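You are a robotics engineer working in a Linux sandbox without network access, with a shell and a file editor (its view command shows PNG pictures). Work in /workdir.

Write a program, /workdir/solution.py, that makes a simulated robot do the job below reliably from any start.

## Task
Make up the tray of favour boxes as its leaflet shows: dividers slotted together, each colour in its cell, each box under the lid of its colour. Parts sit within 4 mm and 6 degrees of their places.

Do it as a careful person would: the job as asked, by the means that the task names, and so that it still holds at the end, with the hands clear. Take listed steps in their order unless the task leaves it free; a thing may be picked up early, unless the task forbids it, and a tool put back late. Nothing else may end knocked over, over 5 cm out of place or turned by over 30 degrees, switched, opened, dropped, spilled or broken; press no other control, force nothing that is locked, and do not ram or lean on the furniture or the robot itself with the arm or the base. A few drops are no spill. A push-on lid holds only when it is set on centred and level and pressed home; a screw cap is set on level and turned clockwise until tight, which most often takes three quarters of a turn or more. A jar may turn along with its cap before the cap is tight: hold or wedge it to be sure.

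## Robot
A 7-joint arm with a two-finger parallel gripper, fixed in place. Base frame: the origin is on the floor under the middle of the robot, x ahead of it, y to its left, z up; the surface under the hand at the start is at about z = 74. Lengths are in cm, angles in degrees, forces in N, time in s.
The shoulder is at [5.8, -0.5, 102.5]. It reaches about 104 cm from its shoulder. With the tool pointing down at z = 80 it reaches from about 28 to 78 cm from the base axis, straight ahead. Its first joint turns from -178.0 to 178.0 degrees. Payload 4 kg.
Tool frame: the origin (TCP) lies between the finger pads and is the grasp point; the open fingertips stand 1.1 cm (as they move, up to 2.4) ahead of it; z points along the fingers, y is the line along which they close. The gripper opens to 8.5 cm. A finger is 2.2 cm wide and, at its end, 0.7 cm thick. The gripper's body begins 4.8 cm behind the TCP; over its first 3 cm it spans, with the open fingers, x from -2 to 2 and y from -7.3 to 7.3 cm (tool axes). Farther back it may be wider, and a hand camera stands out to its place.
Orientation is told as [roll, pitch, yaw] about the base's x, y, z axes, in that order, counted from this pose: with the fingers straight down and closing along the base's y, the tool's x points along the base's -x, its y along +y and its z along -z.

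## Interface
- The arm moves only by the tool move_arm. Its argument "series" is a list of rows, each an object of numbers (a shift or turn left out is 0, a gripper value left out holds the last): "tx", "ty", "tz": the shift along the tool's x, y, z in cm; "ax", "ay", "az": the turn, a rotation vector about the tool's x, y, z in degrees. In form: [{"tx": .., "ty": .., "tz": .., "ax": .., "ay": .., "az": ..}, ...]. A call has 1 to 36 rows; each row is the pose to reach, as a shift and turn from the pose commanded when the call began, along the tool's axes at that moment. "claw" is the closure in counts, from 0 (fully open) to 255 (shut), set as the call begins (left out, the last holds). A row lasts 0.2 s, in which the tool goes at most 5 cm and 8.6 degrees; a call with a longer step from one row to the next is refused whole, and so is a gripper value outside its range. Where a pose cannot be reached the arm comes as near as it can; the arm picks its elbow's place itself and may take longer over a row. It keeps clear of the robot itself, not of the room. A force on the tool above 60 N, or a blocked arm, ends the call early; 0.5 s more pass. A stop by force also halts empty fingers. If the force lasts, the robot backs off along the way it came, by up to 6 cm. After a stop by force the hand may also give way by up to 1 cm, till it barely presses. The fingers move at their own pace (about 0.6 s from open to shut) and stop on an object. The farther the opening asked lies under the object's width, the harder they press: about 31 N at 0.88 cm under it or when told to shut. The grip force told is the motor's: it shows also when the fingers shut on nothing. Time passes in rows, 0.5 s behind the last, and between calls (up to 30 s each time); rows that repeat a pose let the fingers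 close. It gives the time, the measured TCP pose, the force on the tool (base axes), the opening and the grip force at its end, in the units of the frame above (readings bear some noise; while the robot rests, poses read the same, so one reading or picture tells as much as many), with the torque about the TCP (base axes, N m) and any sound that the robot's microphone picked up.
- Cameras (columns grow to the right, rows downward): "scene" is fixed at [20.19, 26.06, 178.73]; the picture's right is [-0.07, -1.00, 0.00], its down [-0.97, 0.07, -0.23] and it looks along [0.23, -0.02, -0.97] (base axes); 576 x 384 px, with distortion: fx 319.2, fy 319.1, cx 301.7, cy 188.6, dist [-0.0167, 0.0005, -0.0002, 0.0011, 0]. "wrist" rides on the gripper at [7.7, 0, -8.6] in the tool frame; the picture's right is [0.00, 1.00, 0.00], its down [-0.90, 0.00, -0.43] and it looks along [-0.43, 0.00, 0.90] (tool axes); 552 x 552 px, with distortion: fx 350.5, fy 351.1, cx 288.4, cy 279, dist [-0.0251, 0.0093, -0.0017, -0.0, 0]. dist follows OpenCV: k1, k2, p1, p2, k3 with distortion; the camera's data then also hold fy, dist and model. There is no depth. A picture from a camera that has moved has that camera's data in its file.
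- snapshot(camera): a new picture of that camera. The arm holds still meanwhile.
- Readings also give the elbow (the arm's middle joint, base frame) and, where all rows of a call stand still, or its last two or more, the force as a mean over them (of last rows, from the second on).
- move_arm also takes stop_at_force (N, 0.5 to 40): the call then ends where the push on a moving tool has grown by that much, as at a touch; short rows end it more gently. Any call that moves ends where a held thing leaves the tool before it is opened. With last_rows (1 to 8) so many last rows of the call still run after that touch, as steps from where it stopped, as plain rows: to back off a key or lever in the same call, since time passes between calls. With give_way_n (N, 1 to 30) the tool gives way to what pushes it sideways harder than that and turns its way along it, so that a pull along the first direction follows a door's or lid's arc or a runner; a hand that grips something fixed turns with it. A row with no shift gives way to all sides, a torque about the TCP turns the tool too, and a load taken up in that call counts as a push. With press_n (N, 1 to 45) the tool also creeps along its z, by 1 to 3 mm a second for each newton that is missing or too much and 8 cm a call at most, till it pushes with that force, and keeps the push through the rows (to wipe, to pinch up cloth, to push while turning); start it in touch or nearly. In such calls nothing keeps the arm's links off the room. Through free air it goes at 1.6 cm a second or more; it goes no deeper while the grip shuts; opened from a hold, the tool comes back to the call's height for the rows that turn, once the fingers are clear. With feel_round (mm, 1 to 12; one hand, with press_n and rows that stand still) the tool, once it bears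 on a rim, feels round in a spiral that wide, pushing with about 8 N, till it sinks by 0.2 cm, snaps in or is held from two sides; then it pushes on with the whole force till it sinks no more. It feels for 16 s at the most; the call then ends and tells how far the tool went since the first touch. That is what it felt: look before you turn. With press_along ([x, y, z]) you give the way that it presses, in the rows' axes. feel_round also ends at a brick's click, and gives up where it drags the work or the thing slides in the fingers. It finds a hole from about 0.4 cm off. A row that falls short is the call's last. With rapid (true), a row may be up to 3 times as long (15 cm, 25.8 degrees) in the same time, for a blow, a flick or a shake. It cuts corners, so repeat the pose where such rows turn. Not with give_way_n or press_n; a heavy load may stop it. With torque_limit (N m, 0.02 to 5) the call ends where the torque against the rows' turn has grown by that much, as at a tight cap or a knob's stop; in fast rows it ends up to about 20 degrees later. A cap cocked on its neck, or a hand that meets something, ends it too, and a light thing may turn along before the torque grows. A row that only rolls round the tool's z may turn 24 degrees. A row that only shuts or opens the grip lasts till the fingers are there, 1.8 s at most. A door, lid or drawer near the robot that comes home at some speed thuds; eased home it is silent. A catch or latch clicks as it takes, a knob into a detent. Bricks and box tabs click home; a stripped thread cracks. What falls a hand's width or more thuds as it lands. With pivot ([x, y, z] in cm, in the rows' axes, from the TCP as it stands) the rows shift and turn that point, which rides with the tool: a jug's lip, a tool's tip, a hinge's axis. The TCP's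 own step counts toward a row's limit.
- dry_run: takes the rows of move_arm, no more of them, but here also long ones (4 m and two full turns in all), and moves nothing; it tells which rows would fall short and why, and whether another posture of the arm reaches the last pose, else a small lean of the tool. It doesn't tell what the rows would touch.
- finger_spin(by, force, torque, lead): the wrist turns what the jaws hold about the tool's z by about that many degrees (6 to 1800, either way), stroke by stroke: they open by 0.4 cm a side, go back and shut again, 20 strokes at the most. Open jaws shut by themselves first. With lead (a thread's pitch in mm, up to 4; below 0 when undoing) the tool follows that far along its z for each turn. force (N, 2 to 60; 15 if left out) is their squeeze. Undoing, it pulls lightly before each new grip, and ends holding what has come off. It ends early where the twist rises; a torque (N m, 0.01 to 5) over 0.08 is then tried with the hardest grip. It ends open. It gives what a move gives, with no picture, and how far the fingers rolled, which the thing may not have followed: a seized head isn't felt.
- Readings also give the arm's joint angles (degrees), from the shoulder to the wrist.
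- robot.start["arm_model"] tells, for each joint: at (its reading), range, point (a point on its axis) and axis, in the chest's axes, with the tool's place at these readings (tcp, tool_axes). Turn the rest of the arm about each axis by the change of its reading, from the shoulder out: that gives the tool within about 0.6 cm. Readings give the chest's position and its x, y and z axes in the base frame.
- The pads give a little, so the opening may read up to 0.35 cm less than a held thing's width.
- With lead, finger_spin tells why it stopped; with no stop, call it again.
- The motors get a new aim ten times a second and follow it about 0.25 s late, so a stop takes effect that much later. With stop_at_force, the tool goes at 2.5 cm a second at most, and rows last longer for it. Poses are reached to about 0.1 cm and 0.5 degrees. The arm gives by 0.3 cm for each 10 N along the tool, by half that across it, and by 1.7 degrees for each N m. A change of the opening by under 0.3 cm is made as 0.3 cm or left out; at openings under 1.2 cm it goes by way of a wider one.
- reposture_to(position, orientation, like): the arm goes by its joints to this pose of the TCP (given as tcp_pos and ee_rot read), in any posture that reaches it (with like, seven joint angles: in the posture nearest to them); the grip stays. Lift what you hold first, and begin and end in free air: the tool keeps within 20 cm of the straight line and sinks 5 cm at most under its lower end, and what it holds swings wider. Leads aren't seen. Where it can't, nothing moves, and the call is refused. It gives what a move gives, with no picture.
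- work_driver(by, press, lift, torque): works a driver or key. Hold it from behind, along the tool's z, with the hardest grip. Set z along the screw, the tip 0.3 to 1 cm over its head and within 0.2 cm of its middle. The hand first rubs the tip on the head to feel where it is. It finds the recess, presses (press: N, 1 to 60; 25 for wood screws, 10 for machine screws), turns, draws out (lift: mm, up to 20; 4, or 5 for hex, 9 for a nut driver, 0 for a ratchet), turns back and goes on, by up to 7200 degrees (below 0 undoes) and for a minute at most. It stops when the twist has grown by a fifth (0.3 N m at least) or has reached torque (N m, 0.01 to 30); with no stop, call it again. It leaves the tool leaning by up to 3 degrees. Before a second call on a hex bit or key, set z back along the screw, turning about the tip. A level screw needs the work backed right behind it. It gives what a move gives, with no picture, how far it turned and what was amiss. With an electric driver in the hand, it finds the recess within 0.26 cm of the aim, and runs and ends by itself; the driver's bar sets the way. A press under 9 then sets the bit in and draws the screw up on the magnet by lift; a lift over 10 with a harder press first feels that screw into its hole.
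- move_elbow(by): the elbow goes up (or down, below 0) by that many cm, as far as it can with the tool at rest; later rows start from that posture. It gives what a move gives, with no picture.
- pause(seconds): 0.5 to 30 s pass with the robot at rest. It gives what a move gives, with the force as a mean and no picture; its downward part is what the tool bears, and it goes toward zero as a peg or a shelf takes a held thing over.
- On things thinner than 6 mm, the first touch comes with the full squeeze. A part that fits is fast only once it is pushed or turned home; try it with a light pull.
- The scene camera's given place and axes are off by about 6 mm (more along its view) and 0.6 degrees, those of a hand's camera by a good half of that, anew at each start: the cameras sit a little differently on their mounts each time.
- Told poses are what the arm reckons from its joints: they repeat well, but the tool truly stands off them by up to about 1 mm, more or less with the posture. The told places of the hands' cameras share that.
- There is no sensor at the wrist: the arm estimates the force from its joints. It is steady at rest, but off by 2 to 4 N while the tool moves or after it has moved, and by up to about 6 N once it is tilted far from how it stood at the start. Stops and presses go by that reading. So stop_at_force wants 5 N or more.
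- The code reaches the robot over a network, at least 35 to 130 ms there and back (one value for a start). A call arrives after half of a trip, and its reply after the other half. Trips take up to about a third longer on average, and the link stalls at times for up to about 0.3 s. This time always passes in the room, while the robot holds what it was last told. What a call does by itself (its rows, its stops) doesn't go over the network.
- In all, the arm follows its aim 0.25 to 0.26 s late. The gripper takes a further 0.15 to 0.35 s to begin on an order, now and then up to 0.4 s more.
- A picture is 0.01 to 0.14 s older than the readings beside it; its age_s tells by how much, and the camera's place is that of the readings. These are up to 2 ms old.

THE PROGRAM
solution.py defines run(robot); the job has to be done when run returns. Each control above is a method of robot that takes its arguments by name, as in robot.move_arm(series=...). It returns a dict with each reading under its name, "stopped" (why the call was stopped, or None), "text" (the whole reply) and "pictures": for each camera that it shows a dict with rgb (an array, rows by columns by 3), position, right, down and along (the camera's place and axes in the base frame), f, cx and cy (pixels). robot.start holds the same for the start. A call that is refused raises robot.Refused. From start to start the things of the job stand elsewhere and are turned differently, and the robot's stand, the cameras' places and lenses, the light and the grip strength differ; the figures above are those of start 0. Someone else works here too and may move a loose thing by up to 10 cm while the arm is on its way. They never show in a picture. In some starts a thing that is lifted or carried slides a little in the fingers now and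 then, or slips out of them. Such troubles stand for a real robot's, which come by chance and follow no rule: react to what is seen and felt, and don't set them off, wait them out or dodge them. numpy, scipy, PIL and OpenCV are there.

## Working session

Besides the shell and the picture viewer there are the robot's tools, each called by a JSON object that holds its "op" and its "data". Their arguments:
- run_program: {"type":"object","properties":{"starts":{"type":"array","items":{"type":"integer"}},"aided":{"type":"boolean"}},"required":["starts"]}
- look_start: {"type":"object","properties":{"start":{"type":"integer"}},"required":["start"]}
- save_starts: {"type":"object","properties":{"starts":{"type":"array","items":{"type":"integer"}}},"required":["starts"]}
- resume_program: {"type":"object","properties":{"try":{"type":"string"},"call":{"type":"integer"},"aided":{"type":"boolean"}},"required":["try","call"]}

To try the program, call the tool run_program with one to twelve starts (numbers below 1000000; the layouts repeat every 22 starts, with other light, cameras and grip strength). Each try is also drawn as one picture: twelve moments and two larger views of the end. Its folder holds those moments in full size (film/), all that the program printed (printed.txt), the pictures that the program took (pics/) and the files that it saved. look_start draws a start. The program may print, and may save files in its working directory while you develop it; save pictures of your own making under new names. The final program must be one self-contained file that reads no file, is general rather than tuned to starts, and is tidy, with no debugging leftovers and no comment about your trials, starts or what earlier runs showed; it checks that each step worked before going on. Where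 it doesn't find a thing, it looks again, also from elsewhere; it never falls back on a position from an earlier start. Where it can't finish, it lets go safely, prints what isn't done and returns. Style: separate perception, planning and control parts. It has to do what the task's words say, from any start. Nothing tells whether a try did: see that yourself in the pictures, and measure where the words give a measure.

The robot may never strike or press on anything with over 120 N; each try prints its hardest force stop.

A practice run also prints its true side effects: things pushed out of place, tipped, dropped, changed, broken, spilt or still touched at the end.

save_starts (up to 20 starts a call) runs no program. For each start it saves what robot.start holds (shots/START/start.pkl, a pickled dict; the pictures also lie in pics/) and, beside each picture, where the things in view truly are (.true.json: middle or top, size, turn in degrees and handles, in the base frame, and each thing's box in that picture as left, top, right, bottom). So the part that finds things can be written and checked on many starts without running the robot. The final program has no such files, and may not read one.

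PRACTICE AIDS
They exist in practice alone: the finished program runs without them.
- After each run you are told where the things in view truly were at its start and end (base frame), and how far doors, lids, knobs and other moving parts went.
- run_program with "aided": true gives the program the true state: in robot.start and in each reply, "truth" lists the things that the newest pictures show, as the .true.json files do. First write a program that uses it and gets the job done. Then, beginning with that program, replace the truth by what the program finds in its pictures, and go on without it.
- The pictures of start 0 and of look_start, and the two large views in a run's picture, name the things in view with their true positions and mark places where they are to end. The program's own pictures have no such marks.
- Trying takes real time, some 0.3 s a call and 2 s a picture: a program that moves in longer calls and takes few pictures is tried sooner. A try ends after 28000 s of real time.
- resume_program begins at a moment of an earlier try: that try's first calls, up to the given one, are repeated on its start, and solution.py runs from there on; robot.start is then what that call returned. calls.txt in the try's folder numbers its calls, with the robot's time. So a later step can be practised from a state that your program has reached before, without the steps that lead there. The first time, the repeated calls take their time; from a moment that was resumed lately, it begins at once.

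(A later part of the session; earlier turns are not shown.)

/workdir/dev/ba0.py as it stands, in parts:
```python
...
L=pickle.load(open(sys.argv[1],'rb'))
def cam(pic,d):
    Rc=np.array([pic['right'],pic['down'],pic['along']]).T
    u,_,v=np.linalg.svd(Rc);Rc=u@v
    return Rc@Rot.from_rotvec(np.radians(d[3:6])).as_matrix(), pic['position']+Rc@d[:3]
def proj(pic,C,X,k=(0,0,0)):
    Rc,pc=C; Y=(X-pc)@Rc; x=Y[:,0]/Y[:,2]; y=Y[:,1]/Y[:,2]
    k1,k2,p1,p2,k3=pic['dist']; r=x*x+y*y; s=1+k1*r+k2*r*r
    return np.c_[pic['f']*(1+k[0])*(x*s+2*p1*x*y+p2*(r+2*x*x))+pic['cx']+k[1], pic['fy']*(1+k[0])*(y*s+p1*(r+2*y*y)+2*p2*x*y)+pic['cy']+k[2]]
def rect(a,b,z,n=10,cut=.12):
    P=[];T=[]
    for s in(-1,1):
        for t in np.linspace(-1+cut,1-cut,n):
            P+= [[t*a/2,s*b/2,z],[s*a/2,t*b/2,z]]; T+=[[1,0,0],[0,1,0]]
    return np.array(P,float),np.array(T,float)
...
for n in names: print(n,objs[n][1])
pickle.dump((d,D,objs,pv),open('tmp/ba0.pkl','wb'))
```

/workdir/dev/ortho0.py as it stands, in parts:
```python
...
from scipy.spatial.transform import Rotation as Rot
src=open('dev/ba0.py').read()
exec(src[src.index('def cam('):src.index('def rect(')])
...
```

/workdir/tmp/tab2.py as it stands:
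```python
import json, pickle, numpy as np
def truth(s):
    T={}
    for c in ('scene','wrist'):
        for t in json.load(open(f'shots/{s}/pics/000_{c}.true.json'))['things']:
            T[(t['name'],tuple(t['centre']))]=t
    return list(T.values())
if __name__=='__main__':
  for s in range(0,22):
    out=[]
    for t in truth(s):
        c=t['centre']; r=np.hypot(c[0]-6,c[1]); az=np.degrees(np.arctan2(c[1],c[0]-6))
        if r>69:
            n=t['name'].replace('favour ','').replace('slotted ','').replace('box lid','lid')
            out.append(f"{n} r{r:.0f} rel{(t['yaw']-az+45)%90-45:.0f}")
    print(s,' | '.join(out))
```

View /workdir/tmp/m1.png

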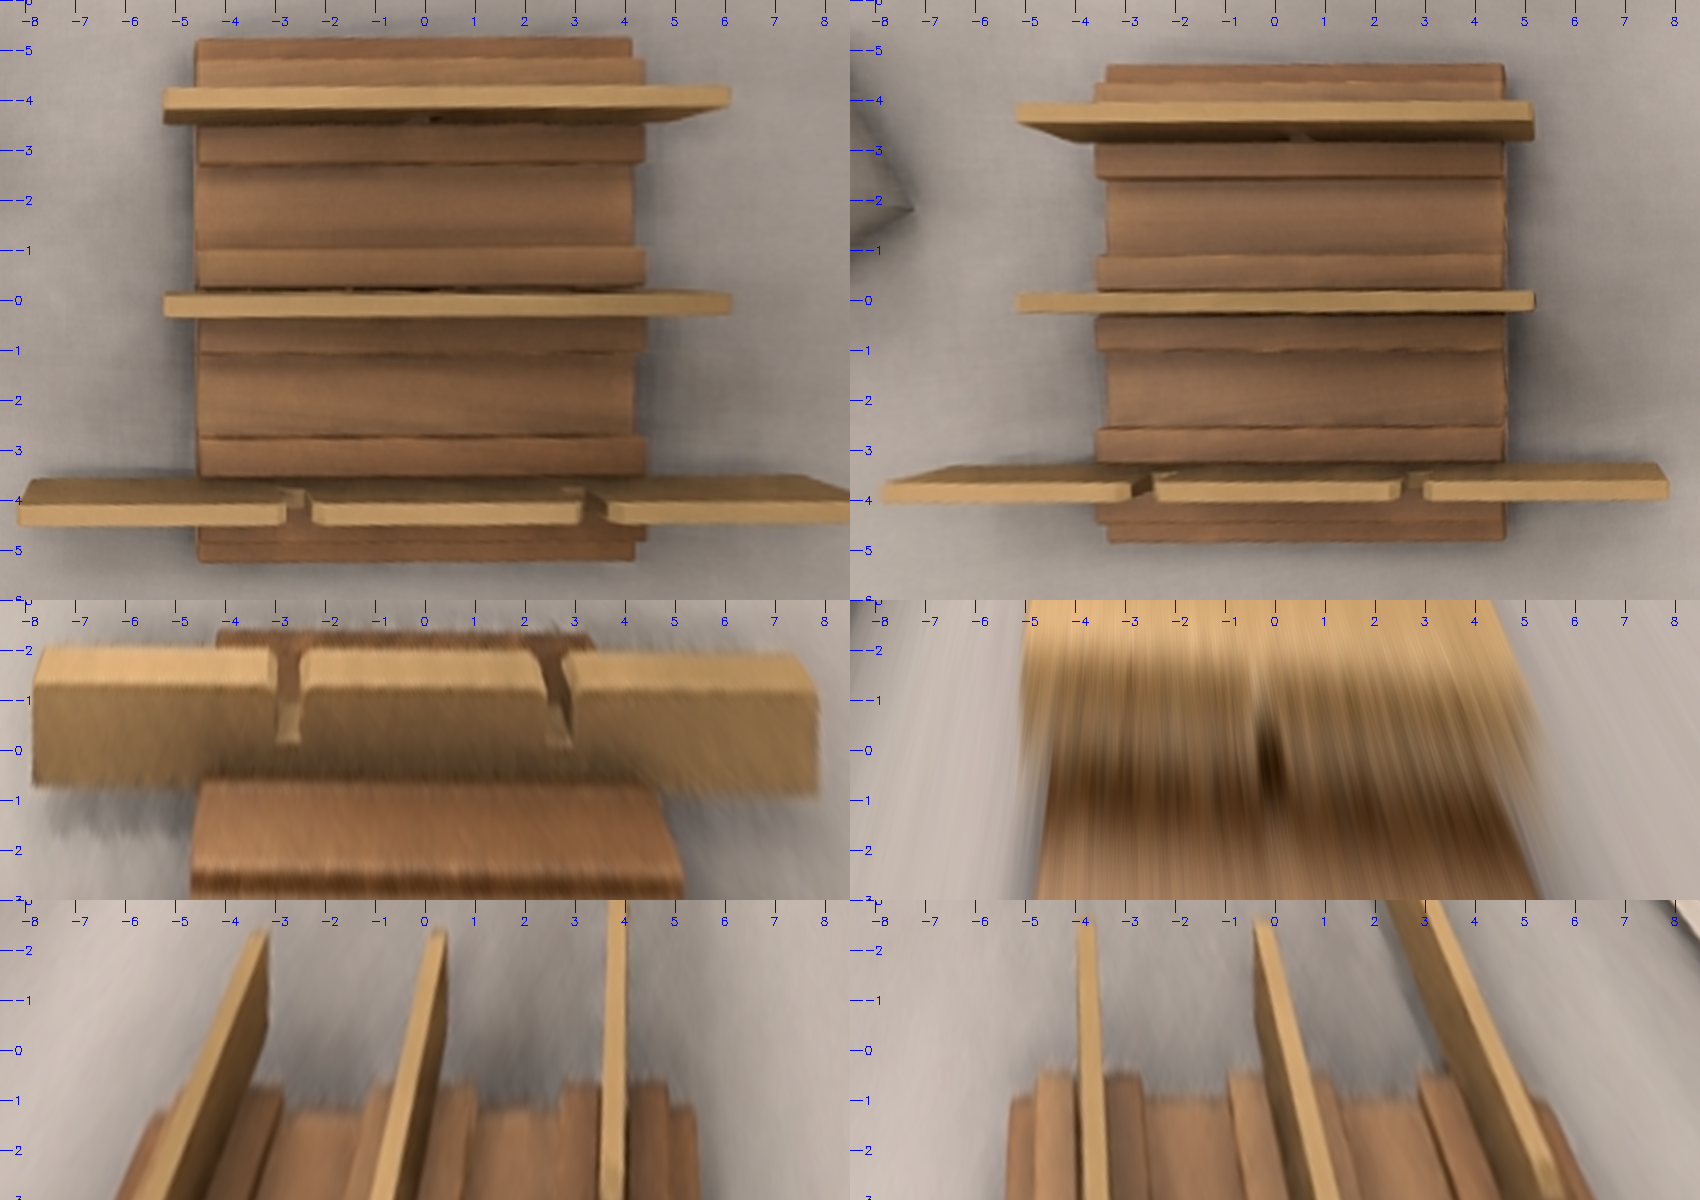

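```bash
cd /workdir; cat > dev/leaf0.py <<'E'
import pickle,sys,numpy as np,cv2,json
from scipy.spatial.transform import Rotation as Rot
from scipy.optimize import least_squares
src=open('dev/ba0.py').read()
exec(src[src.index('def cam('):src.index('def rect(')])
d,D,objs,pv=pickle.load(open('tmp/ba0.pkl','rb'))
def load(f):
    p=json.load(open(f+'.json')); p['position']=np.array(p['position']); p['rgb']=cv2.imread(f+'.png'); return p
P='runs/004_start0/pics/'
w3,w6,w8,w10,sc=[load(P+n) for n in('003_wrist','006_wrist','008_wrist','010_wrist','000_scene')]
obs=[(w3,1,(1,0),np.array([187,265])/1.6),(w3,1,(-1,0),np.array([781,221])/1.6),(w10,1,(1,0),np.array([216,121])/1.6),(w6,1,(1,0),np.array([244,270])/1.6),(w8,1,(-1,0),np.array([745,177])/1.6),
(sc,0,(-1,0),(195,193)),(sc,0,(1,0),(277,108)),(sc,0,(1,1),(235,38)),(sc,0,(-1,1),(124,131))]
def frame(x):
    R=Rot.from_euler('ZX',[x[3],x[4]],degrees=True).as_matrix(); return R,x[:3]
def res(x):
    R,t=frame(x); out=[]
    for p,c,(a,b),uv in obs:
        out+=list((proj(p,cam(p,d[:6]*c),(R@[a*x[5]/2,b*x[6],0]+t)[None])[0]-uv-(0 if c else x[7:9])))
    for p,uv in((w3,np.array([500,694])/1.6),(w10,np.array([430,696])/1.6)):
        q=proj(p,cam(p,d[:6]),np.array([R@[a,x[6],0]+t for a in(-10,10)])); n=(q[1]-q[0])[::-1]*[1,-1]; out.append((uv-q[0])@n/np.linalg.norm(n))
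    return np.array(out)
r=least_squares(res,[65,43,74,-45,45,40,28,0,0]); print(r.x.round(2),r.fun.round(1))
R,t=frame(r.x); s=25
u,v=np.meshgrid(np.arange(-22*s,22*s)/s,np.arange(30*s,-2*s,-1)/s)
X=t+u.reshape(-1,1)*R[:,0]+v.reshape(-1,1)*R[:,1]
q=proj(w3,cam(w3,d[:6]),X).reshape(*u.shape,2).astype(np.float32)
im=cv2.remap(w3['rgb'],q[...,0],q[...,1],cv2.INTER_CUBIC)
for k in range(-22,23,2): cv2.putText(im,str(k),((k+22)*s-5,22),0,.4,(255,0,0)); cv2.line(im,((k+22)*s,0),((k+22)*s,10),(255,0,0))
for k in range(0,30,2): cv2.putText(im,str(k),(14,(30-k)*s+4),0,.4,(255,0,0)); cv2.line(im,(0,(30-k)*s),(10,(30-k)*s),(255,0,0))
cv2.imwrite('tmp/m1.png',im)
E
python3 dev/leaf0.py
```

```text
[ 60.72  44.99  75.28 -46.1   59.62  41.26  29.54   0.75  -0.9 ] [-0.5  0.4 -1.5  1.  -0.4 -1.7  1.2  0.9  0.3 -0.3 -0.8 -0.2  1.4  0.7
 -0.8 -3.7  0.1  3.3  0.4 -0. ]
```

View /workdir/tmp/m1.png

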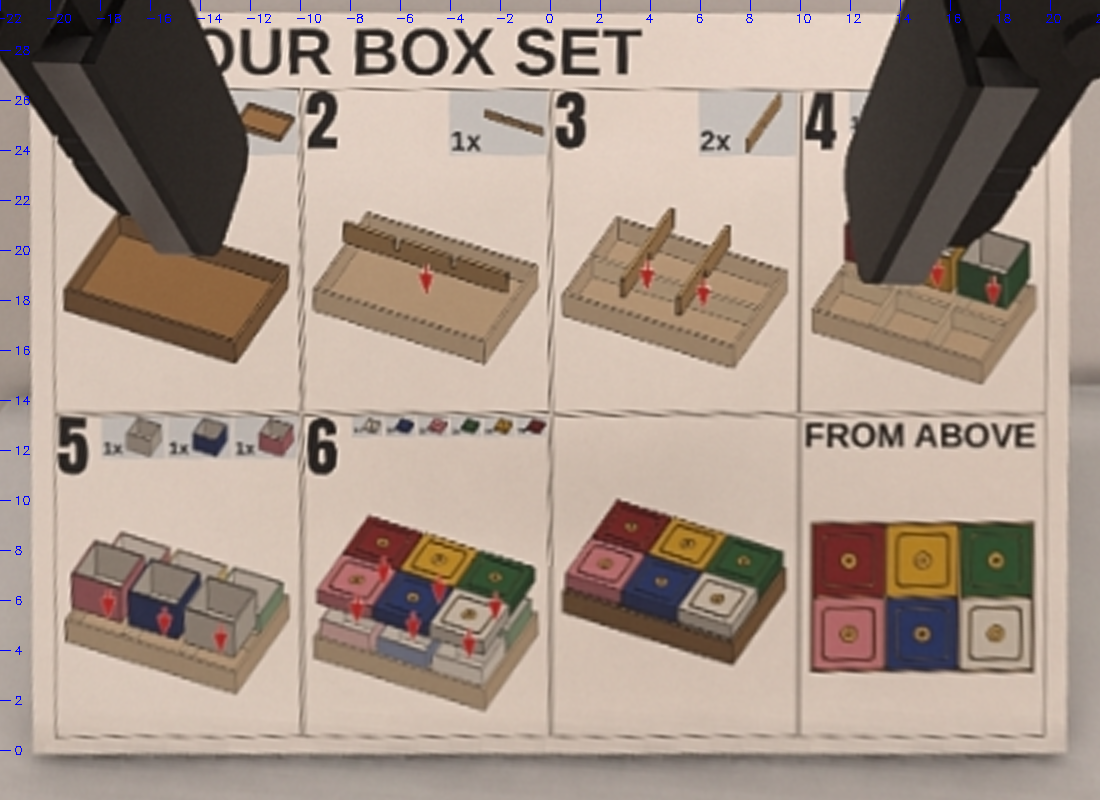

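```bash
cd /workdir; cat > src/a_model.py <<'E'
"""Makes up a tray of favour boxes: dividers, six boxes and their lids, as the leaflet shows.

The parts of the program, in order: the kit's and the hand's geometry, perception, planning,
control, and the job itself. Lengths are in cm, angles in degrees, all in the base frame.
"""
import itertools

import cv2
import numpy as np
from scipy.optimize import linear_sum_assignment
from scipy.spatial.transform import Rotation

# ======================================================================================
# Geometry
# ======================================================================================

TABLE_Z = 74.0
SHOULDER = np.array([6.0, 0.0, 102.5])
UP = np.array([0.0, 0.0, 1.0])
TOOL_DOWN = np.diag([-1.0, 1.0, -1.0])
COLOURS = ("red", "yellow", "green", "pink", "blue", "white")

TRAY_LENGTH, TRAY_WIDTH, TRAY_HEIGHT, TRAY_WALL = 16.5, 11.05, 2.5, 0.25
BOX_SIDE, BOX_HEIGHT, CARD = 4.8, 4.0, 0.15
LID_SIDE, LID_HEIGHT = 5.2, 1.6
LONG_LENGTH, SHORT_LENGTH, DIVIDER_HEIGHT, DIVIDER_THICKNESS = 15.8, 10.35, 2.2, 0.35
CELL_PITCH, SLOT_WIDTH = 5.45, 0.5
RACK_PITCH, RACK_FLOOR, RACK_TOP = 3.8, 1.0, 1.5
LEAFLET_WIDTH, LEAFLET_HEIGHT, LEAFLET_SLOPE, LEAFLET_FOOT = 41.3, 29.5, 60.0, 1.2


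def turn(axis, degrees):
    return Rotation.from_euler(axis, degrees, degrees=True).as_matrix()


def wrap(angle, period=360.0):
    return (angle + period / 2) % period - period / 2


def unit(vector):
    return vector / np.maximum(np.linalg.norm(vector, axis=-1, keepdims=True), 1e-9)


def bearing(vector):
    return float(np.degrees(np.arctan2(vector[1], vector[0])))


class Pose:
    """A rigid transform: axes R (as columns) and origin t."""

    def __init__(self, t=(0, 0, 0), R=np.eye(3)):
        self.t, self.R = np.array(t, float), np.array(R, float)

    @staticmethod
    def flat(x, y, z, yaw=0.0):
        return Pose((x, y, z), turn("z", yaw))

    def __matmul__(self, other):
        return Pose(self.R @ other.t + self.t, self.R @ other.R)

    def inverse(self):
        return Pose(-self.R.T @ self.t, self.R.T)

    def apply(self, points):
        return np.asarray(points, float) @ self.R.T + self.t

    def local(self, points):
        return (np.asarray(points, float) - self.t) @ self.R

    def shifted(self, shift):
        return Pose(self.t + shift, self.R)

    def raised(self, height):
        return self.shifted(height * UP)

    def angle_to(self, other):
        return float(np.degrees(Rotation.from_matrix(self.R.T @ other.R).magnitude()))

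    @property
    def yaw(self):
        return bearing(self.R[:, 0])

    @property
    def tilt(self):
        return float(np.degrees(np.arccos(np.clip(self.R[2, 2], -1, 1))))


def block(x0, x1, y0, y1, z0, z1):
    return [[min(x0, x1), min(y0, y1), min(z0, z1)], [max(x0, x1), max(y0, y1), max(z0, z1)]]


def outline(length, width, z, inset=0.0):
    """The four sides of a level rectangle, each stopping `inset` short of the corners."""
    x, y = length / 2, width / 2
    return ([((inset - x, s * y, z), (x - inset, s * y, z)) for s in (-1, 1)]
            + [((s * x, inset - y, z), (s * x, y - inset, z)) for s in (-1, 1)])


def uprights(length, width, z0, z1):
    return [((i * length / 2, j * width / 2, z0), (i * length / 2, j * width / 2, z1))
            for i in (-1, 1) for j in (-1, 1)]


def walls(length, width, z0, z1, thickness):
    x, y = length / 2, width / 2
    return ([block(-x, x, s * y, s * (y - thickness), z0, z1) for s in (-1, 1)]
            + [block(s * x, s * (x - thickness), -y, y, z0, z1) for s in (-1, 1)])


def wall_points(length, width, heights):
    return [np.add(a, np.subtract(b, a) * k) for z in heights
            for a, b in outline(length, width, z) for k in (0.15, 0.32, 0.5, 0.68, 0.85)]


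def face_points(length, width, z, count=4):
    return [(x, y, z) for x in np.linspace(-length / 2, length / 2, count)
            for y in np.linspace(-width / 2, width / 2, count)]


class Shape:
    """A part, with its origin under its middle: solid blocks, sampled edges and colour probes.

    `edges` holds (segments, weight) pairs; edges of weight 1 are those that always show well.
    """

    def __init__(self, size, blocks, edges=(), probes=None, spacing=0.3):
        self.size = np.array(size, float)
        self.blocks = np.array(blocks, float)
        self.probes = {name: np.array(points, float) for name, points in (probes or {}).items()}
        samples = []
        segments = [(segment, weight) for group, weight in edges for segment in group]
        for number, (segment, weight) in enumerate(segments):
            a, b = np.array(segment, float)
            length = np.linalg.norm(b - a)
            count = max(3, int(min(length / spacing, 24)))
            margin = min(0.2 / length, 0.35)
            samples += [np.r_[a + (b - a) * k, (b - a) / length, weight, number]
                        for k in np.linspace(margin, 1 - margin, count)]
        samples = np.array(samples).reshape(-1, 8)
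        self.points, self.tangents = samples[:, :3], samples[:, 3:6]
        self.weights, self.edge_of = samples[:, 6], samples[:, 7].astype(int)


def open_box_shape(length, width, height, wall, probes):
    inner = (length - 2 * wall, width - 2 * wall)
    blocks = walls(length, width, 0, height, wall)
    blocks.append(block(-length / 2, length / 2, -width / 2, width / 2, 0, wall))
    edges = [(outline(length, width, height) + outline(*inner, height), 1.0),
             (outline(length, width, 0) + uprights(length, width, 0, height), 0.4),
             (outline(*inner, wall), 0.15)]
    return Shape((length, width, height), blocks, edges, probes)


def lid_shape():
    side, top, inner = LID_SIDE, LID_HEIGHT, LID_SIDE - 2 * CARD
    blocks = walls(side, side, 0, top, CARD)
    blocks.append(block(-side / 2, side / 2, -side / 2, side / 2, top - CARD, top))
    edges = [(outline(side, side, top), 1.0),
             (outline(3.93, 3.93, top, 0.3) + outline(3.67, 3.67, top, 0.2), 0.7),
             (outline(side, side, 0) + uprights(side, side, 0, top), 0.4)]
    ring = [(0.33 * np.cos(a), 0.33 * np.sin(a), top) for a in np.arange(8) * np.pi / 4]
    probes = {"paint": wall_points(2.5, 2.5, [top]) + wall_points(side, side, [top / 2]),
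              "emblem": ring, "lining": face_points(inner - 1, inner - 1, top - CARD)}
    return Shape((side, side, top), blocks, edges, probes)


def divider_shape(length, slots, slots_up):
    half, y, top = length / 2, DIVIDER_THICKNESS / 2, DIVIDER_HEIGHT
    mouth, back = (top, 0.0) if slots_up else (0.0, top)
    cuts = [-half] + [x + s * SLOT_WIDTH / 2 for x in slots for s in (-1, 1)] + [half]
    blocks = [block(-half, half, -y, y, back, top / 2)]
    blocks += [block(a, b, -y, y, top / 2, mouth) for a, b in zip(cuts[::2], cuts[1::2])]
    lips = [-half] + [x + s * (SLOT_WIDTH / 2 + 0.13) for x in slots for s in (-1, 1)] + [half]
    along = {back: [((-half, s * y, back), (half, s * y, back)) for s in (-1, 1)],
             mouth: [((a, s * y, mouth), (b, s * y, mouth))
                     for a, b in zip(lips[::2], lips[1::2]) for s in (-1, 1)]}
    ends = {z: [((x, -y, z), (x, y, z)) for x in (-half, half)] for z in (0.0, top)}
    slot_lips = [((x, -y, mouth), (x, y, mouth)) for x in lips[1:-1]]
    edges = [(along[top] + ends[top], 1.0),
             (along[0.0] + ends[0.0] + slot_lips + uprights(length, 2 * y, 0, top), 0.5)]
    spots = [x for x in np.linspace(0.6 - half, half - 0.6, 14) if min(abs(x - np.array(slots))) > 0.6]
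    probes = {"paint": [(x, 0, top) for x in spots] + [(x, s * y, 1.5) for x in spots for s in (-1, 1)]}
    return Shape((length, 2 * y, top), blocks, edges, probes)


def rack_shape():
    rails = [(k * RACK_PITCH + s * 0.25, k * RACK_PITCH + s) for k in (-1, 0, 1) for s in (-1, 1)]
    blocks = [block(-4.5, 4.5, -5.35, 5.35, 0, RACK_FLOOR)]
    blocks += [block(-4.5, 4.5, a, b, RACK_FLOOR, RACK_TOP) for a, b in rails]
    edges = [(outline(9, 10.7, RACK_FLOOR), 1.0), (outline(9, 10.7, 0), 0.4),
             ([((-4.5, b, RACK_TOP), (4.5, b, RACK_TOP)) for _, b in rails], 0.4),
             ([((x, a, RACK_TOP), (x, b, RACK_TOP)) for a, b in rails for x in (-4.5, 4.5)], 0.4)]
    paint = [(x, y, RACK_FLOOR) for x in np.linspace(-4, 4, 7) for y in (-5.05, -1.9, 1.9, 5.05)]
    return Shape((9, 10.7, RACK_FLOOR), blocks, edges, {"paint": paint})


BOX = open_box_shape(BOX_SIDE, BOX_SIDE, BOX_HEIGHT, CARD, {
    "paint": wall_points(BOX_SIDE, BOX_SIDE, (1.2, 2.2, 3.2)),
    "rim": wall_points(BOX_SIDE - CARD, BOX_SIDE - CARD, [BOX_HEIGHT]),
    "lining": wall_points(BOX_SIDE - 2 * CARD, BOX_SIDE - 2 * CARD, (1.2, 2.6)) + face_points(3, 3, CARD)})
TRAY = open_box_shape(TRAY_LENGTH, TRAY_WIDTH, TRAY_HEIGHT, TRAY_WALL, {
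    "paint": face_points(14, 9, TRAY_WALL, 6) + wall_points(TRAY_LENGTH, TRAY_WIDTH, [1.4])})
LID = lid_shape()
LONG = divider_shape(LONG_LENGTH, (-CELL_PITCH / 2, CELL_PITCH / 2), slots_up=True)
SHORT = divider_shape(SHORT_LENGTH, (0.0,), slots_up=False)
RACK = rack_shape()


class Body:
    """A shape at a pose."""

    def __init__(self, shape, pose):
        self.shape, self.pose = shape, pose

    @property
    def middle(self):
        return self.pose.apply([0, 0, self.shape.size[2] / 2])

    def points(self):
        return self.pose.apply(self.shape.points)

    def corners(self):
        return self.pose.apply([corner for low, high in self.shape.blocks
                                for corner in itertools.product(*zip(low, high))])

    def hides(self, points, eye, margin):
        """Which points lie behind this body (grown by the margin), as seen from the eye."""
        start = self.pose.local(points)[:, None]
        ray = self.pose.local(eye) - start
        ray[np.abs(ray) < 1e-9] = 1e-9
        a = (self.shape.blocks[:, 0] - margin - start) / ray
        b = (self.shape.blocks[:, 1] + margin - start) / ray
        enter, leave = np.minimum(a, b).max(2), np.maximum(a, b).min(2)
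        return ((enter < leave) & (leave > 0) & (enter < 1)).any(1)

    def distance(self, points):
        """The least distance from this body to any of the points (below 0 if one is inside)."""
        local = self.pose.local(points)[:, None]
        outside = np.maximum(self.shape.blocks[:, 0] - local, local - self.shape.blocks[:, 1])
        depth = np.minimum(outside.max(2), 0)
        return float((np.linalg.norm(np.maximum(outside, 0), axis=2) + depth).min())


def fingertip_reach(opening):
    """How far the fingertips stand ahead of the TCP: the fingers swing on parallel links."""
    return 1.05 + 0.955 * (np.sqrt(5.715 ** 2 - (opening / 2 - 0.49) ** 2) - 4.304)


def finger_blocks(opening):
    tip, y = fingertip_reach(opening), opening / 2
    blocks = []
    for s in (-1, 1):
        blocks += [block(-1.1, 1.1, s * y, s * (y + 0.75), tip - 3.9, tip),
                   block(-1.1, 1.1, s * y, s * (y + 1.45), tip - 3.9, tip - 1.3),
                   block(-1.95, 1.95, s * (y - 0.1), s * (y + 3.2), tip - 6.5, tip - 3.5)]
    return blocks


def hand_shape(opening, with_camera=False):
    blocks = finger_blocks(opening) + [block(-2, 2, -7.3, 7.3, -9, -4.4)]
    if with_camera:
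        blocks += [block(-5, 11, -5.5, 5.5, -17, -6.5), block(-5.5, 5.5, -5.5, 5.5, -36, -8)]
    return Shape((0, 0, 0), blocks)
E
cat > src/b_vision.py <<'E'


# ======================================================================================
# Perception: pictures, and fitting a shape's edges to them
# ======================================================================================

EDGE_NOISE = 0.7    # px for one edge sample; large, because the samples of an edge err together
RESTING = (3.0, 3.0, 0.01, 0.02, 0.02, 20.0)    # how free a pose is: x, y, z, then the turns


class View:
    """One picture with its camera; `mount` corrects the camera's told place and axes."""

    def __init__(self, picture, hand=None, mount=np.zeros(6)):
        u, _, vt = np.linalg.svd(np.array([picture[k] for k in ("right", "down", "along")]).T)
        self.told = Pose(picture["position"], u @ vt)
        self.focal = np.array([picture["f"], picture.get("fy", picture["f"])])
        self.centre = np.array([picture["cx"], picture["cy"]])
        self.distortion = np.array(picture.get("dist", np.zeros(5)), float)
        self.rgb = cv2.GaussianBlur(picture["rgb"].astype(np.float32), (0, 0), 0.6)
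        self.size = np.array(self.rgb.shape[1::-1])
        smooth = cv2.blur(self.rgb, (5, 1))
        self.grain = float(np.median(np.linalg.norm(smooth[1:] - smooth[:-1], axis=2)))
        self.hand = hand
        self.set_mount(mount)

    def set_mount(self, mount):
        self.camera = self.told @ Pose(mount[:3], Rotation.from_rotvec(mount[3:], degrees=True).as_matrix())

    def project(self, points):
        local = self.camera.local(points)
        depth = np.maximum(local[..., 2], 1e-3)
        x, y = np.clip(local[..., 0] / depth, -2, 2), np.clip(local[..., 1] / depth, -2, 2)
        k1, k2, p1, p2, k3 = self.distortion
        r = x * x + y * y
        scale = 1 + r * (k1 + r * (k2 + r * k3))
        return np.stack([x * scale + 2 * p1 * x * y + p2 * (r + 2 * x * x),
                         y * scale + p1 * (r + 2 * y * y) + 2 * p2 * x * y], -1) * self.focal + self.centre

    def sensitivity(self, points, normals):
        """Pixels moved along each normal for each cm that its point moves (one 3-vector a point)."""
        base = self.project(points)
        return np.stack([((self.project(points + 0.01 * axis) - base) * normals).sum(1) * 100
                         for axis in np.eye(3)], 1)

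    def framed(self, pixels, border):
        return ((pixels > border) & (pixels < self.size - 1 - border)).all(-1)

    def sample(self, pixels):
        pixels = pixels.astype(np.float32)
        return cv2.remap(self.rgb, pixels[..., 0], pixels[..., 1], cv2.INTER_CUBIC,
                         borderMode=cv2.BORDER_REPLICATE)

    def shows(self, points, body=None, others=()):
        """Which points are in the picture and not behind their own body, the others or the hand."""
        seen = self.framed(self.project(points), 5)
        screens = [(other, 0.04) for other in others] + [(body, -0.004), (self.hand, 0.1)]
        for screen, margin in screens:
            if screen is not None and seen.any():
                seen[seen] = ~screen.hides(points[seen], self.camera.t, margin)
        return seen

    def colours(self, body, probe, others=()):
        """The colours at those of a body's probes that face the camera well enough."""
        points = body.pose.apply(body.shape.probes[probe])
        seen = self.shows(points, body, others)
        if probe == "paint":
            for shift in 0.012 * np.linalg.norm(body.middle - self.camera.t) * self.camera.R.T[:2]:
                seen &= ~body.hides(points, self.camera.t + 8 * shift, -0.004)
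                seen &= ~body.hides(points, self.camera.t - 8 * shift, -0.004)
        return self.sample(self.project(points[seen])[None])[0] if seen.any() else np.zeros((0, 3))


class Trace:
    """The picture's gradient across every visible edge sample of a body."""

    def __init__(self, view, body, others, reach):
        shape = body.shape
        points = body.points()
        pixels = view.project(points)
        ahead = view.project(points + 0.01 * shape.tangents @ body.pose.R.T) - pixels
        scale = view.focal[0] / np.linalg.norm(points - view.camera.t, axis=1)
        long_enough = np.linalg.norm(ahead, axis=1) * 100 > 0.2 * scale
        self.view = view
        self.index = np.flatnonzero(view.shows(points, body, others) & long_enough)
        self.pixels = pixels[self.index]
        self.weights = shape.weights[self.index]
        tangents = unit(ahead[self.index])
        self.normals = tangents[:, ::-1] * [1, -1]
        steps = np.arange(-2 * np.ceil(reach) - 1, 2 * np.ceil(reach) + 2) / 2
        self.steps = steps[1:-1]
        self.gradient = np.zeros((0, len(self.steps)))
        if len(self.index):
            line = self.pixels[:, None] + steps[:, None] * self.normals[:, None]
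            profile = np.mean([view.sample(line + k * tangents[:, None]) for k in (-2, -1, 0, 1, 2)], 0)
            self.gradient = np.linalg.norm(profile[:, 2:] - profile[:, :-2], axis=2)

    def nearest_edges(self, spread):
        """For each sample: the offset (px) of the likeliest edge nearby, and whether there is one."""
        g, steps = self.gradient, self.steps
        peak = (g[:, 1:-1] >= g[:, :-2]) & (g[:, 1:-1] > g[:, 2:])
        peak &= g[:, 1:-1] > max(3.0, 2.5 * self.view.grain)
        merit = peak * np.sqrt(g[:, 1:-1]) * np.exp(-0.5 * (steps[1:-1] / spread) ** 2)
        row, best = np.arange(len(g)), merit.argmax(1) + 1
        before, at, after = g[row, best - 1], g[row, best], g[row, best + 1]
        fraction = 0.25 * (before - after) / np.minimum(before - 2 * at + after, -1e-6)
        return steps[best] + np.clip(fraction, -0.5, 0.5), peak.any(1)


def pose_jacobian(view, body, index, normals, frame):
    """Pixels along the normals per cm of shift and per degree of turn, in the given frame."""
    points = body.pose.apply(body.shape.points[index])
    rate = view.sensitivity(points, normals)
    return np.c_[rate @ frame.R, np.radians(np.cross(points - frame.t, rate) @ frame.R)]


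def displaced(body, step, frame):
    spin = Rotation.from_rotvec(frame.R @ step[3:], degrees=True).as_matrix()
    pose = Pose(spin @ (body.pose.t - frame.t) + frame.t + frame.R @ step[:3], spin @ body.pose.R)
    return Body(body.shape, pose)


def search(view, body, ranges, others=(), frame=None):
    """The best match of the body's edges on a grid of displacements: ranges are {freedom: reach}."""
    frame = frame or Pose(body.middle)
    trace = Trace(view, body, others, 1)
    if len(trace.index) < 8:
        return body
    jacobian = pose_jacobian(view, body, trace.index, trace.normals, frame)[:, list(ranges)]
    swing = np.abs(jacobian) * list(ranges.values())
    trace = Trace(view, body, others, min(swing.sum(1).max() + 1, 70))
    counts = np.clip(np.ceil(swing.max(0) / 0.9), 1, 11)
    grid = np.array(list(itertools.product(*[np.linspace(-r, r, 2 * int(n) + 1)
                                             for r, n in zip(ranges.values(), counts)])))
    coarseness = max((swing.max(0) / counts).max(), 1.0)
    strength = (trace.gradient / (trace.gradient + 6 + 4 * view.grain)).astype(np.float32)
    strength = cv2.dilate(strength, np.ones((1, 2 * int(coarseness - 0.5) + 1)))
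    strength -= 0.5 * cv2.blur(strength, (int(12 * coarseness) + 1, 1))
    column = np.rint((grid @ jacobian.T - trace.steps[0]) * 2).astype(np.int32)
    column = np.clip(column, 0, len(trace.steps) - 1)
    merit = strength[np.arange(len(strength)), column] @ trace.weights
    merit -= 0.01 * trace.weights.sum() * ((grid / list(ranges.values())) ** 2).sum(1)
    step = np.zeros(6)
    step[list(ranges)] = grid[merit.argmax()]
    body = displaced(body, step, frame)
    if coarseness > 1.3:
        return search(view, body, {k: 1.6 * r / n for (k, r), n in zip(ranges.items(), counts)}, others, frame)
    return body


def refine(views, body, freedom=RESTING, others=(), frame=None):
    """Robust least-squares fit of the body's edges; `freedom` is the spread allowed about its pose."""
    frame = frame or Pose(body.middle)
    prior = 1 / np.square(freedom)
    total = np.zeros(6)
    fitted = body
    for spread in (1.5, 1.0, 0.8):
        traces = [trace for trace in (Trace(view, fitted, others, 3) for view in views) if len(trace.index)]
        if not traces:
            break
        jacobian = np.vstack([pose_jacobian(t.view, fitted, t.index, t.normals, frame) for t in traces])
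        offset, found = (np.concatenate(part) for part in zip(*[t.nearest_edges(spread) for t in traces]))
        weight = np.concatenate([t.weights for t in traces]) * found / EDGE_NOISE ** 2
        step = np.zeros(6)
        for _ in range(4):
            robust = weight / (1 + ((offset - jacobian @ step) / (0.55 * spread)) ** 2)
            step = np.linalg.solve(jacobian.T @ (jacobian * robust[:, None]) + np.diag(prior),
                                   jacobian.T @ (robust * offset) - prior * total)
        total += step
        fitted = displaced(body, total, frame)
    return fitted


def support(view, body, others=()):
    """How well the picture bears a body out: (share of its visible edges found, share of it in view)."""
    trace = Trace(view, body, others, 3)
    main = body.shape.weights == 1
    in_view = main[trace.index].sum() / main.sum()
    if len(trace.index) < 8:
        return 0.0, in_view
    offset, found = trace.nearest_edges(1.0)
    hit = found & (np.abs(offset) < 0.9)
    return float(np.average(hit, weights=trace.weights ** 2)), in_view
E
cat > dev/lib.py <<'E'
import pickle, json, glob, sys, os, numpy as np, cv2
np.set_printoptions(precision=3,suppress=True,linewidth=170)
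for f in sorted(glob.glob('/workdir/src/*.py')): exec(compile(open(f).read(),f,'exec'))
def tool_pose(r): return Pose(r['tcp_pos'],Rotation.from_euler('xyz',r['ee_rot'],degrees=True).as_matrix()@TOOL_DOWN)
def mkview(r,pic,mount=np.zeros(6)): return View(pic,Body(hand_shape(r['grip_width']),tool_pose(r)),mount)
def draw(view,bodies,scale=2,others=None,hand=False):
    im=cv2.resize(np.clip(view.rgb,0,255).astype(np.uint8)[...,::-1],None,fx=scale,fy=scale,interpolation=cv2.INTER_CUBIC)
    for b in bodies:
        t=Trace(view,b,[o for o in (bodies if others is None else others) if o is not b],3)
        if not len(t.index): continue
        off,f=t.nearest_edges(1.0)
        for p,ok in zip(t.pixels,f&(abs(off)<.9)):
            cv2.circle(im,tuple(int(v) for v in np.round(((p+.5)*scale-.5)*16)),14,(0,255,0) if ok else (255,0,255),-1,cv2.LINE_AA,4)
    if hand:
        u,v=np.meshgrid(np.arange(0,552,2.),np.arange(0,552,2.)); d=np.c_[(np.c_[u.ravel(),v.ravel()]-view.centre)/view.focal,np.ones(u.size)]
        m=view.hand.hides(view.camera.apply(d*30),view.camera.t,0.1).reshape(u.shape).astype(np.uint8)
        m=cv2.resize(m,im.shape[1::-1],interpolation=cv2.INTER_NEAREST)
        cv2.drawContours(im,cv2.findContours(m,cv2.RETR_LIST,cv2.CHAIN_APPROX_NONE)[0],-1,(0,255,255),1)
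    return im
def sheet(ims,cols,out='/workdir/tmp/m1.png'):
    ims=list(ims)
    while len(ims)%cols: ims.append(ims[0]*0)
    cv2.imwrite(out,np.vstack([np.hstack(ims[i:i+cols]) for i in range(0,len(ims),cols)]))
def shape_of(n): return TRAY if 'tray' in n else LID if 'lid' in n else BOX if 'box' in n else LONG if 'long' in n else SHORT if 'short' in n else RACK
def true_body(t): return Body(shape_of(t['name']),Pose.flat(t['centre'][0],t['centre'][1],t['foot_top_z'][0],t['yaw']))
E
cat > dev/t1.py <<'E'
from lib import *
import time
L=pickle.load(open('../runs/005_start0/log.pkl','rb')); d=pickle.load(open('../tmp/ba0.pkl','rb'))[0][:6]
V=[mkview(l[1],l[2],d) for l in L]
B=[true_body(t) for t in L[0][3] if 'divider' in t['name']]+[Body(RACK,Pose.flat(55.7,33.9,74,-51))]
for i,b in enumerate(B):
    o=[x for x in B if x is not b]
    for vi in range(13,19):
        t=time.time()
        f=refine([V[vi]],search(V[vi],b,{0:.4,1:.4,5:3},o),others=o); print(i,vi,f.pose.t,round(f.pose.yaw,2),np.round(support(V[vi],f,o),2),round(time.time()-t,2))
    B[i]=refine(V[13:19],f,others=o)
sheet([draw(V[14],B,2.5)[100:900,300:1200],draw(V[15],B,2.5)[100:900,200:1100]]+[draw(V[k],[],1.63,hand=True)[450:] for k in (30,31)][:0],2)
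sheet([draw(V[k],[],1,hand=True)[250:] for k in (30,31,32,33)],2,'../tmp/m2.png')
E
cd dev; python3 t1.py
```

```text
0 13 [58.735 36.398 75.   ] -51.22 [0.96 1.  ] 0.02
0 14 [58.717 36.373 75.   ] -51.27 [0.98 1.  ] 0.06
0 15 [58.74  36.385 75.   ] -51.32 [0.98 1.  ] 0.03
0 16 [58.711 36.384 74.999] -51.22 [0.93 1.  ] 0.03
0 17 [58.739 36.371 75.   ] -51.24 [0.96 1.  ] 0.03
0 18 [58.764 36.397 75.   ] -51.19 [0.99 1.  ] 0.02
1 13 [52.822 31.627 75.   ] -51.28 [1. 1.] 0.01
1 14 [52.781 31.639 75.002] -51.28 [1. 1.] 0.02
1 15 [52.799 31.618 75.   ] -51.31 [0.98 1.  ] 0.02
1 16 [52.8   31.638 75.   ] -51.23 [0.86 1.  ] 0.01
1 17 [52.84  31.587 75.   ] -51.27 [1. 1.] 0.02
1 18 [52.804 31.678 75.   ] -51.01 [0.64 1.  ] 0.02
2 13 [55.766 34.024 75.   ] -51.27 [1. 1.] 0.01
2 14 [55.746 34.013 75.001] -51.29 [0.84 1.  ] 0.02
2 15 [55.774 33.995 75.002] -51.33 [1. 1.] 0.02
2 16 [55.768 34.005 75.   ] -51.21 [1. 1.] 0.01
2 17 [55.8   33.968 74.999] -51.1 [1. 1.] 0.02
2 18 [55.805 34.005 74.999] -51.09 [1. 1.] 0.01
3 13 [55.787 33.974 74.003] -51.37 [0.74 0.81] 0.03
3 14 [55.723 34.    74.006] -51.23 [0.76 0.81] 0.03
3 15 [55.742 33.972 74.007] -51.25 [0.72 0.67] 0.03
3 16 [55.766 34.019 74.006] -51.24 [0.9  0.79] 0.03
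3 17 [55.768 33.974 74.007] -51.19 [0.74 0.79] 0.03
3 18 [55.767 33.991 74.004] -51.21 [0.76 0.78] 0.03
```

View /workdir/tmp/m1.png

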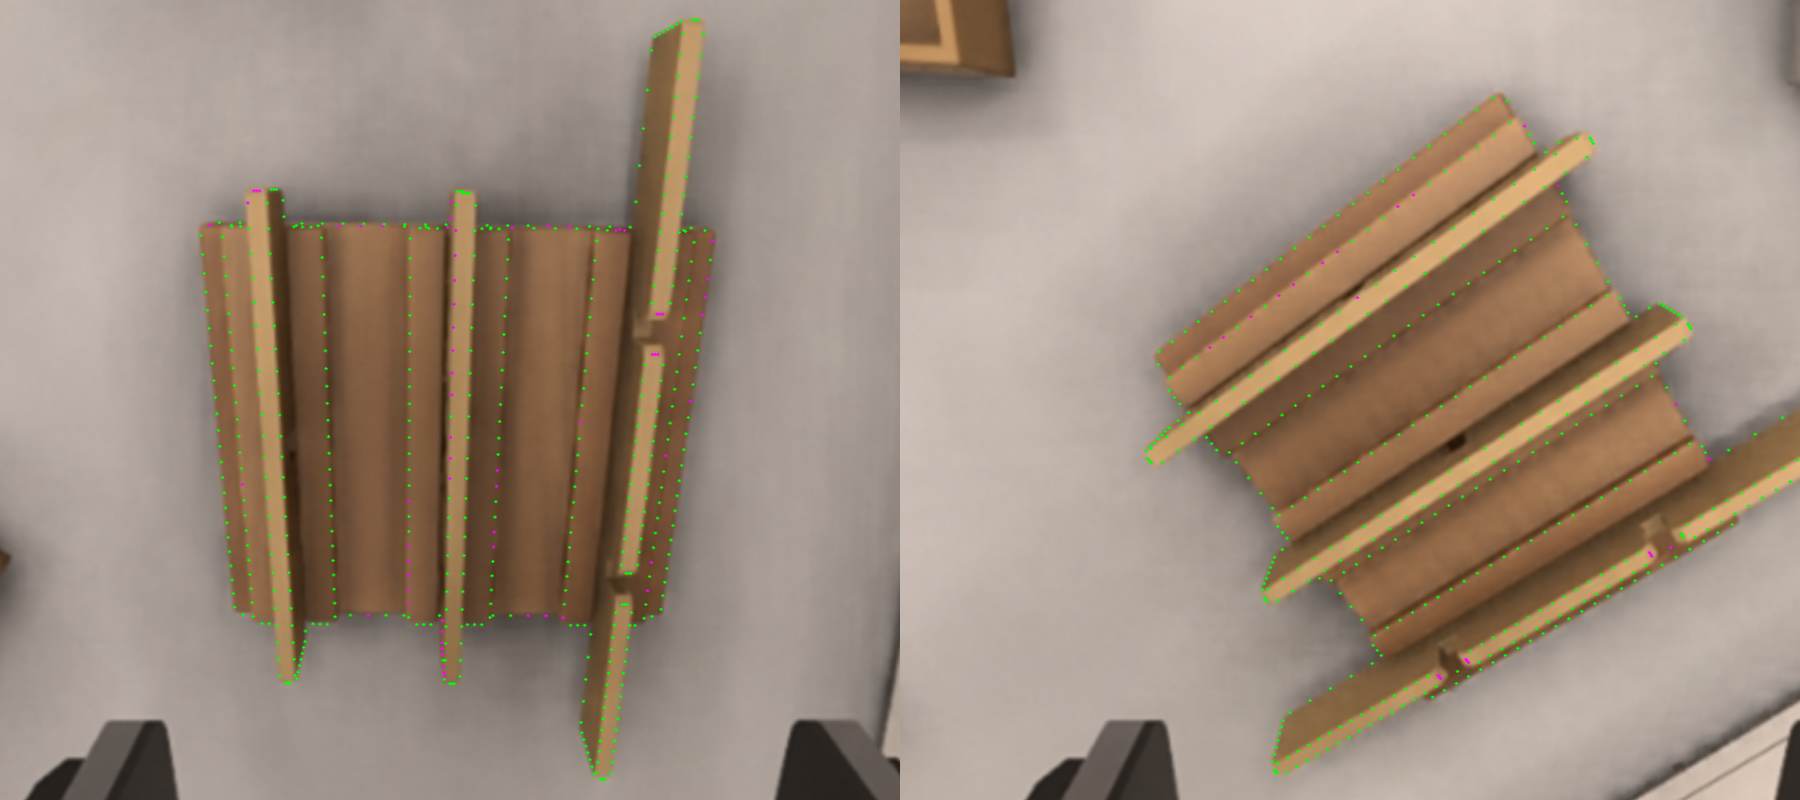

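View /workdir/tmp/m2.png

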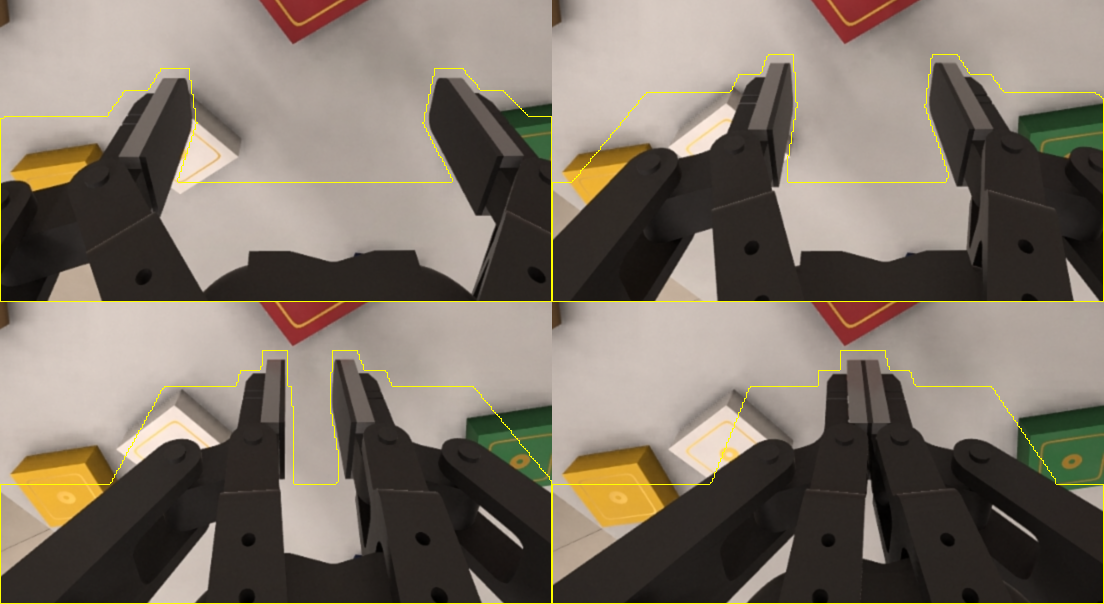

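```bash
cd /workdir; sed -i 's/SLOT_WIDTH \/ 2 + 0.13/SLOT_WIDTH \/ 2 + 0.09/' src/a_model.py; cat > src/c_detect.py <<'E'


# ======================================================================================
# Perception: finding the parts and telling their colours
# ======================================================================================


class Plan:
    """A picture redrawn as a map of one level plane."""

    def __init__(self, view, height, middle, radius, cell):
        self.middle, self.cell, self.height = np.array(middle[:2], float), cell, height
        self.half = int(radius / cell)
        axis = np.arange(-self.half, self.half + 1) * cell
        x, y = np.meshgrid(axis + self.middle[0], axis + self.middle[1])
        points = np.dstack([x, y, np.full_like(x, height)])
        self.rgb = view.sample(view.project(points))
        coarse = points[::3, ::3]
        valid = view.shows(coarse.reshape(-1, 3)).reshape(coarse.shape[:2]).astype(np.uint8)
        valid = cv2.resize(valid, x.shape[::-1], interpolation=cv2.INTER_NEAREST)
        self.valid = cv2.erode(valid, np.ones((5, 5))).astype(np.float32)

    def place(self, column, row, yaw=0.0):
        offset = turn("z", yaw)[:2, :2] @ (np.array([column, row]) - self.half) * self.cell
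        return self.middle + offset

    def turned(self, image, yaw):
        matrix = cv2.getRotationMatrix2D((self.half, self.half), yaw, 1)
        return cv2.warpAffine(image, matrix, image.shape[1::-1])


def shifted(image, right, down):
    return cv2.warpAffine(image, np.float32([[1, 0, -right], [0, 1, -down]]), image.shape[1::-1])


def rectangles(view, length, width, height, middle, radius, count):
    """Places (x, y, yaw) where a level rectangle of that size may lie, the likeliest first."""
    cell = max(0.03 * width, 0.11, radius / 190)
    plan = Plan(view, height, middle, radius, cell)
    smooth = cv2.GaussianBlur(plan.rgb, (0, 0), 0.8)
    gx, gy = (cv2.Sobel(smooth, cv2.CV_32F, dx, 1 - dx, scale=1 / 4) for dx in (1, 0))
    xx, yy, xy = ((a * b).sum(2) for a, b in ((gx, gx), (gy, gy), (gx, gy)))
    energy = np.sqrt(xx + yy) + 1e-3
    gain = plan.valid / (energy * (energy + 5 + 3 * view.grain))
    cos2, sin2 = (xx - yy) * gain, 2 * xy * gain
    best = np.zeros(xx.shape, np.float32)
    best_yaw = np.zeros(xx.shape, np.float32)
    step = 5 if length < 8 else 2.5
    for yaw in np.arange(0, 90, step):
        angle = np.radians(2 * yaw)
        across = plan.turned(cos2 * np.float32(np.cos(angle)) + sin2 * np.float32(np.sin(angle)), yaw)
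        across = np.sign(across) * np.maximum(np.abs(across) - 0.15, 0)
        for a, b, extra in ((length, width, 0), (width, length, 90))[:1 + (length != width)]:
            ends = cv2.blur(np.maximum(across, 0), (1, max(int(0.85 * b / cell), 1)))
            sides = cv2.blur(np.maximum(-across, 0), (max(int(0.85 * a / cell), 1), 1))
            four = [shifted(ends, s * a / 2 / cell, 0) for s in (-1, 1)]
            four += [shifted(sides, 0, s * b / 2 / cell) for s in (-1, 1)]
            score = plan.turned(np.prod(np.array(four) + 0.06, 0), -yaw)
            best_yaw[score > best] = yaw + extra
            best = np.maximum(best, score)
    peaks = (best == cv2.dilate(best, np.ones((7, 7)))) & (best > 0.2 ** 4)
    rows, columns = np.nonzero(peaks)
    order = np.argsort(-best[rows, columns])[:count]
    return [(*plan.place(columns[k], rows[k]), float(best_yaw[rows[k], columns[k]])) for k in order]
E
cat > dev/t2.py <<'E'
from lib import *
import time
sys.path.insert(0,'../tmp'); os.chdir('/workdir')
from tab2 import truth
def tint(rgb,white): 
    l=np.log((rgb+6)/(white+6)); return np.stack([l[...,0]-l[...,1],l[...,2]-l[...,1],l.mean(-1)],-1)
rows=[]
for s in range(40):
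    d=pickle.load(open(f'shots/{s}/start.pkl','rb')); v=mkview(d,d['pictures']['wrist']); T=truth(s)
    t0=time.time(); C={}
    mid=v.camera.t+[9,0,0]
    for sh in (LID,BOX,TRAY,RACK):
        C[sh]=[]
        for x,y,yaw in rectangles(v,*sh.size[:2],74+sh.size[2],mid,32,14 if sh in(LID,BOX) else 3):
            b=Body(sh,Pose.flat(x,y,74,yaw)); b=refine([v],search(v,b,{0:.3,1:.3,5:4}),(3,3,.5,.5,.5,20)); C[sh].append((b,support(v,b)))
    msg=[]
    used=set()
    for t in T:
        tb=true_body(t)
        if tb.shape not in C: continue
        vis=support(v,tb)[1]
        m=[(i,b,su) for i,(b,su) in enumerate(C[tb.shape]) if np.linalg.norm(b.pose.t[:2]-tb.pose.t[:2])<1.8 and abs(wrap(b.pose.yaw-tb.pose.yaw,90))<5]
        for x in m: used.add(id(x[1]))
        if m:
            i,b,su=max(m,key=lambda x:x[2][0])
            a=np.linspace(0,6.28,60); rr=np.hypot(*b.shape.size[:2])/2+2
            ring=b.pose.t+np.c_[rr*np.cos(a),rr*np.sin(a),0*a]; ring=ring[v.shows(ring,b)]
            white=np.median(v.sample(v.project(ring)[None])[0],0)
            f={p:(len(c),np.median(tint(c,white),0) if len(c) else None) for p in b.shape.probes for c in [v.colours(b,p)]}
            rows.append((s,t['name'],su,f,white))
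            if su[0]<.75 and vis>.9: msg.append(f"{t['name']} low {su[0]:.2f}")
        elif vis>.9 and np.linalg.norm(tb.pose.t[:2]-mid[:2])<27: msg.append(f"MISS {t['name']}")
    fp=[round(su[0],2) for sh in (LID,BOX,TRAY) for b,su in C[sh] if id(b) not in used and su[0]>.65]
    print(s,round(time.time()-t0,1),'grain %.1f'%v.grain,msg,'fp',fp)
pickle.dump(rows,open('tmp/cols.pkl','wb'))
for n in sorted({r[1] for r in rows}):
    R=[r for r in rows if r[1]==n and r[2][0]>.7]
    for p in R[0][3]:
        F=np.array([r[3][p][1] for r in R if r[3][p][0]>3])
        if len(F): print(n,p,len(F),np.percentile(F,50,0).round(2),F.min(0).round(2),F.max(0).round(2))
E
cd dev; python3 t2.py
```

```text
Traceback (most recent call last):
  File "/workdir/dev/t2.py", line 4, in <module>
    from tab2 import truth
ModuleNotFoundError: No module named 'tab2'
```

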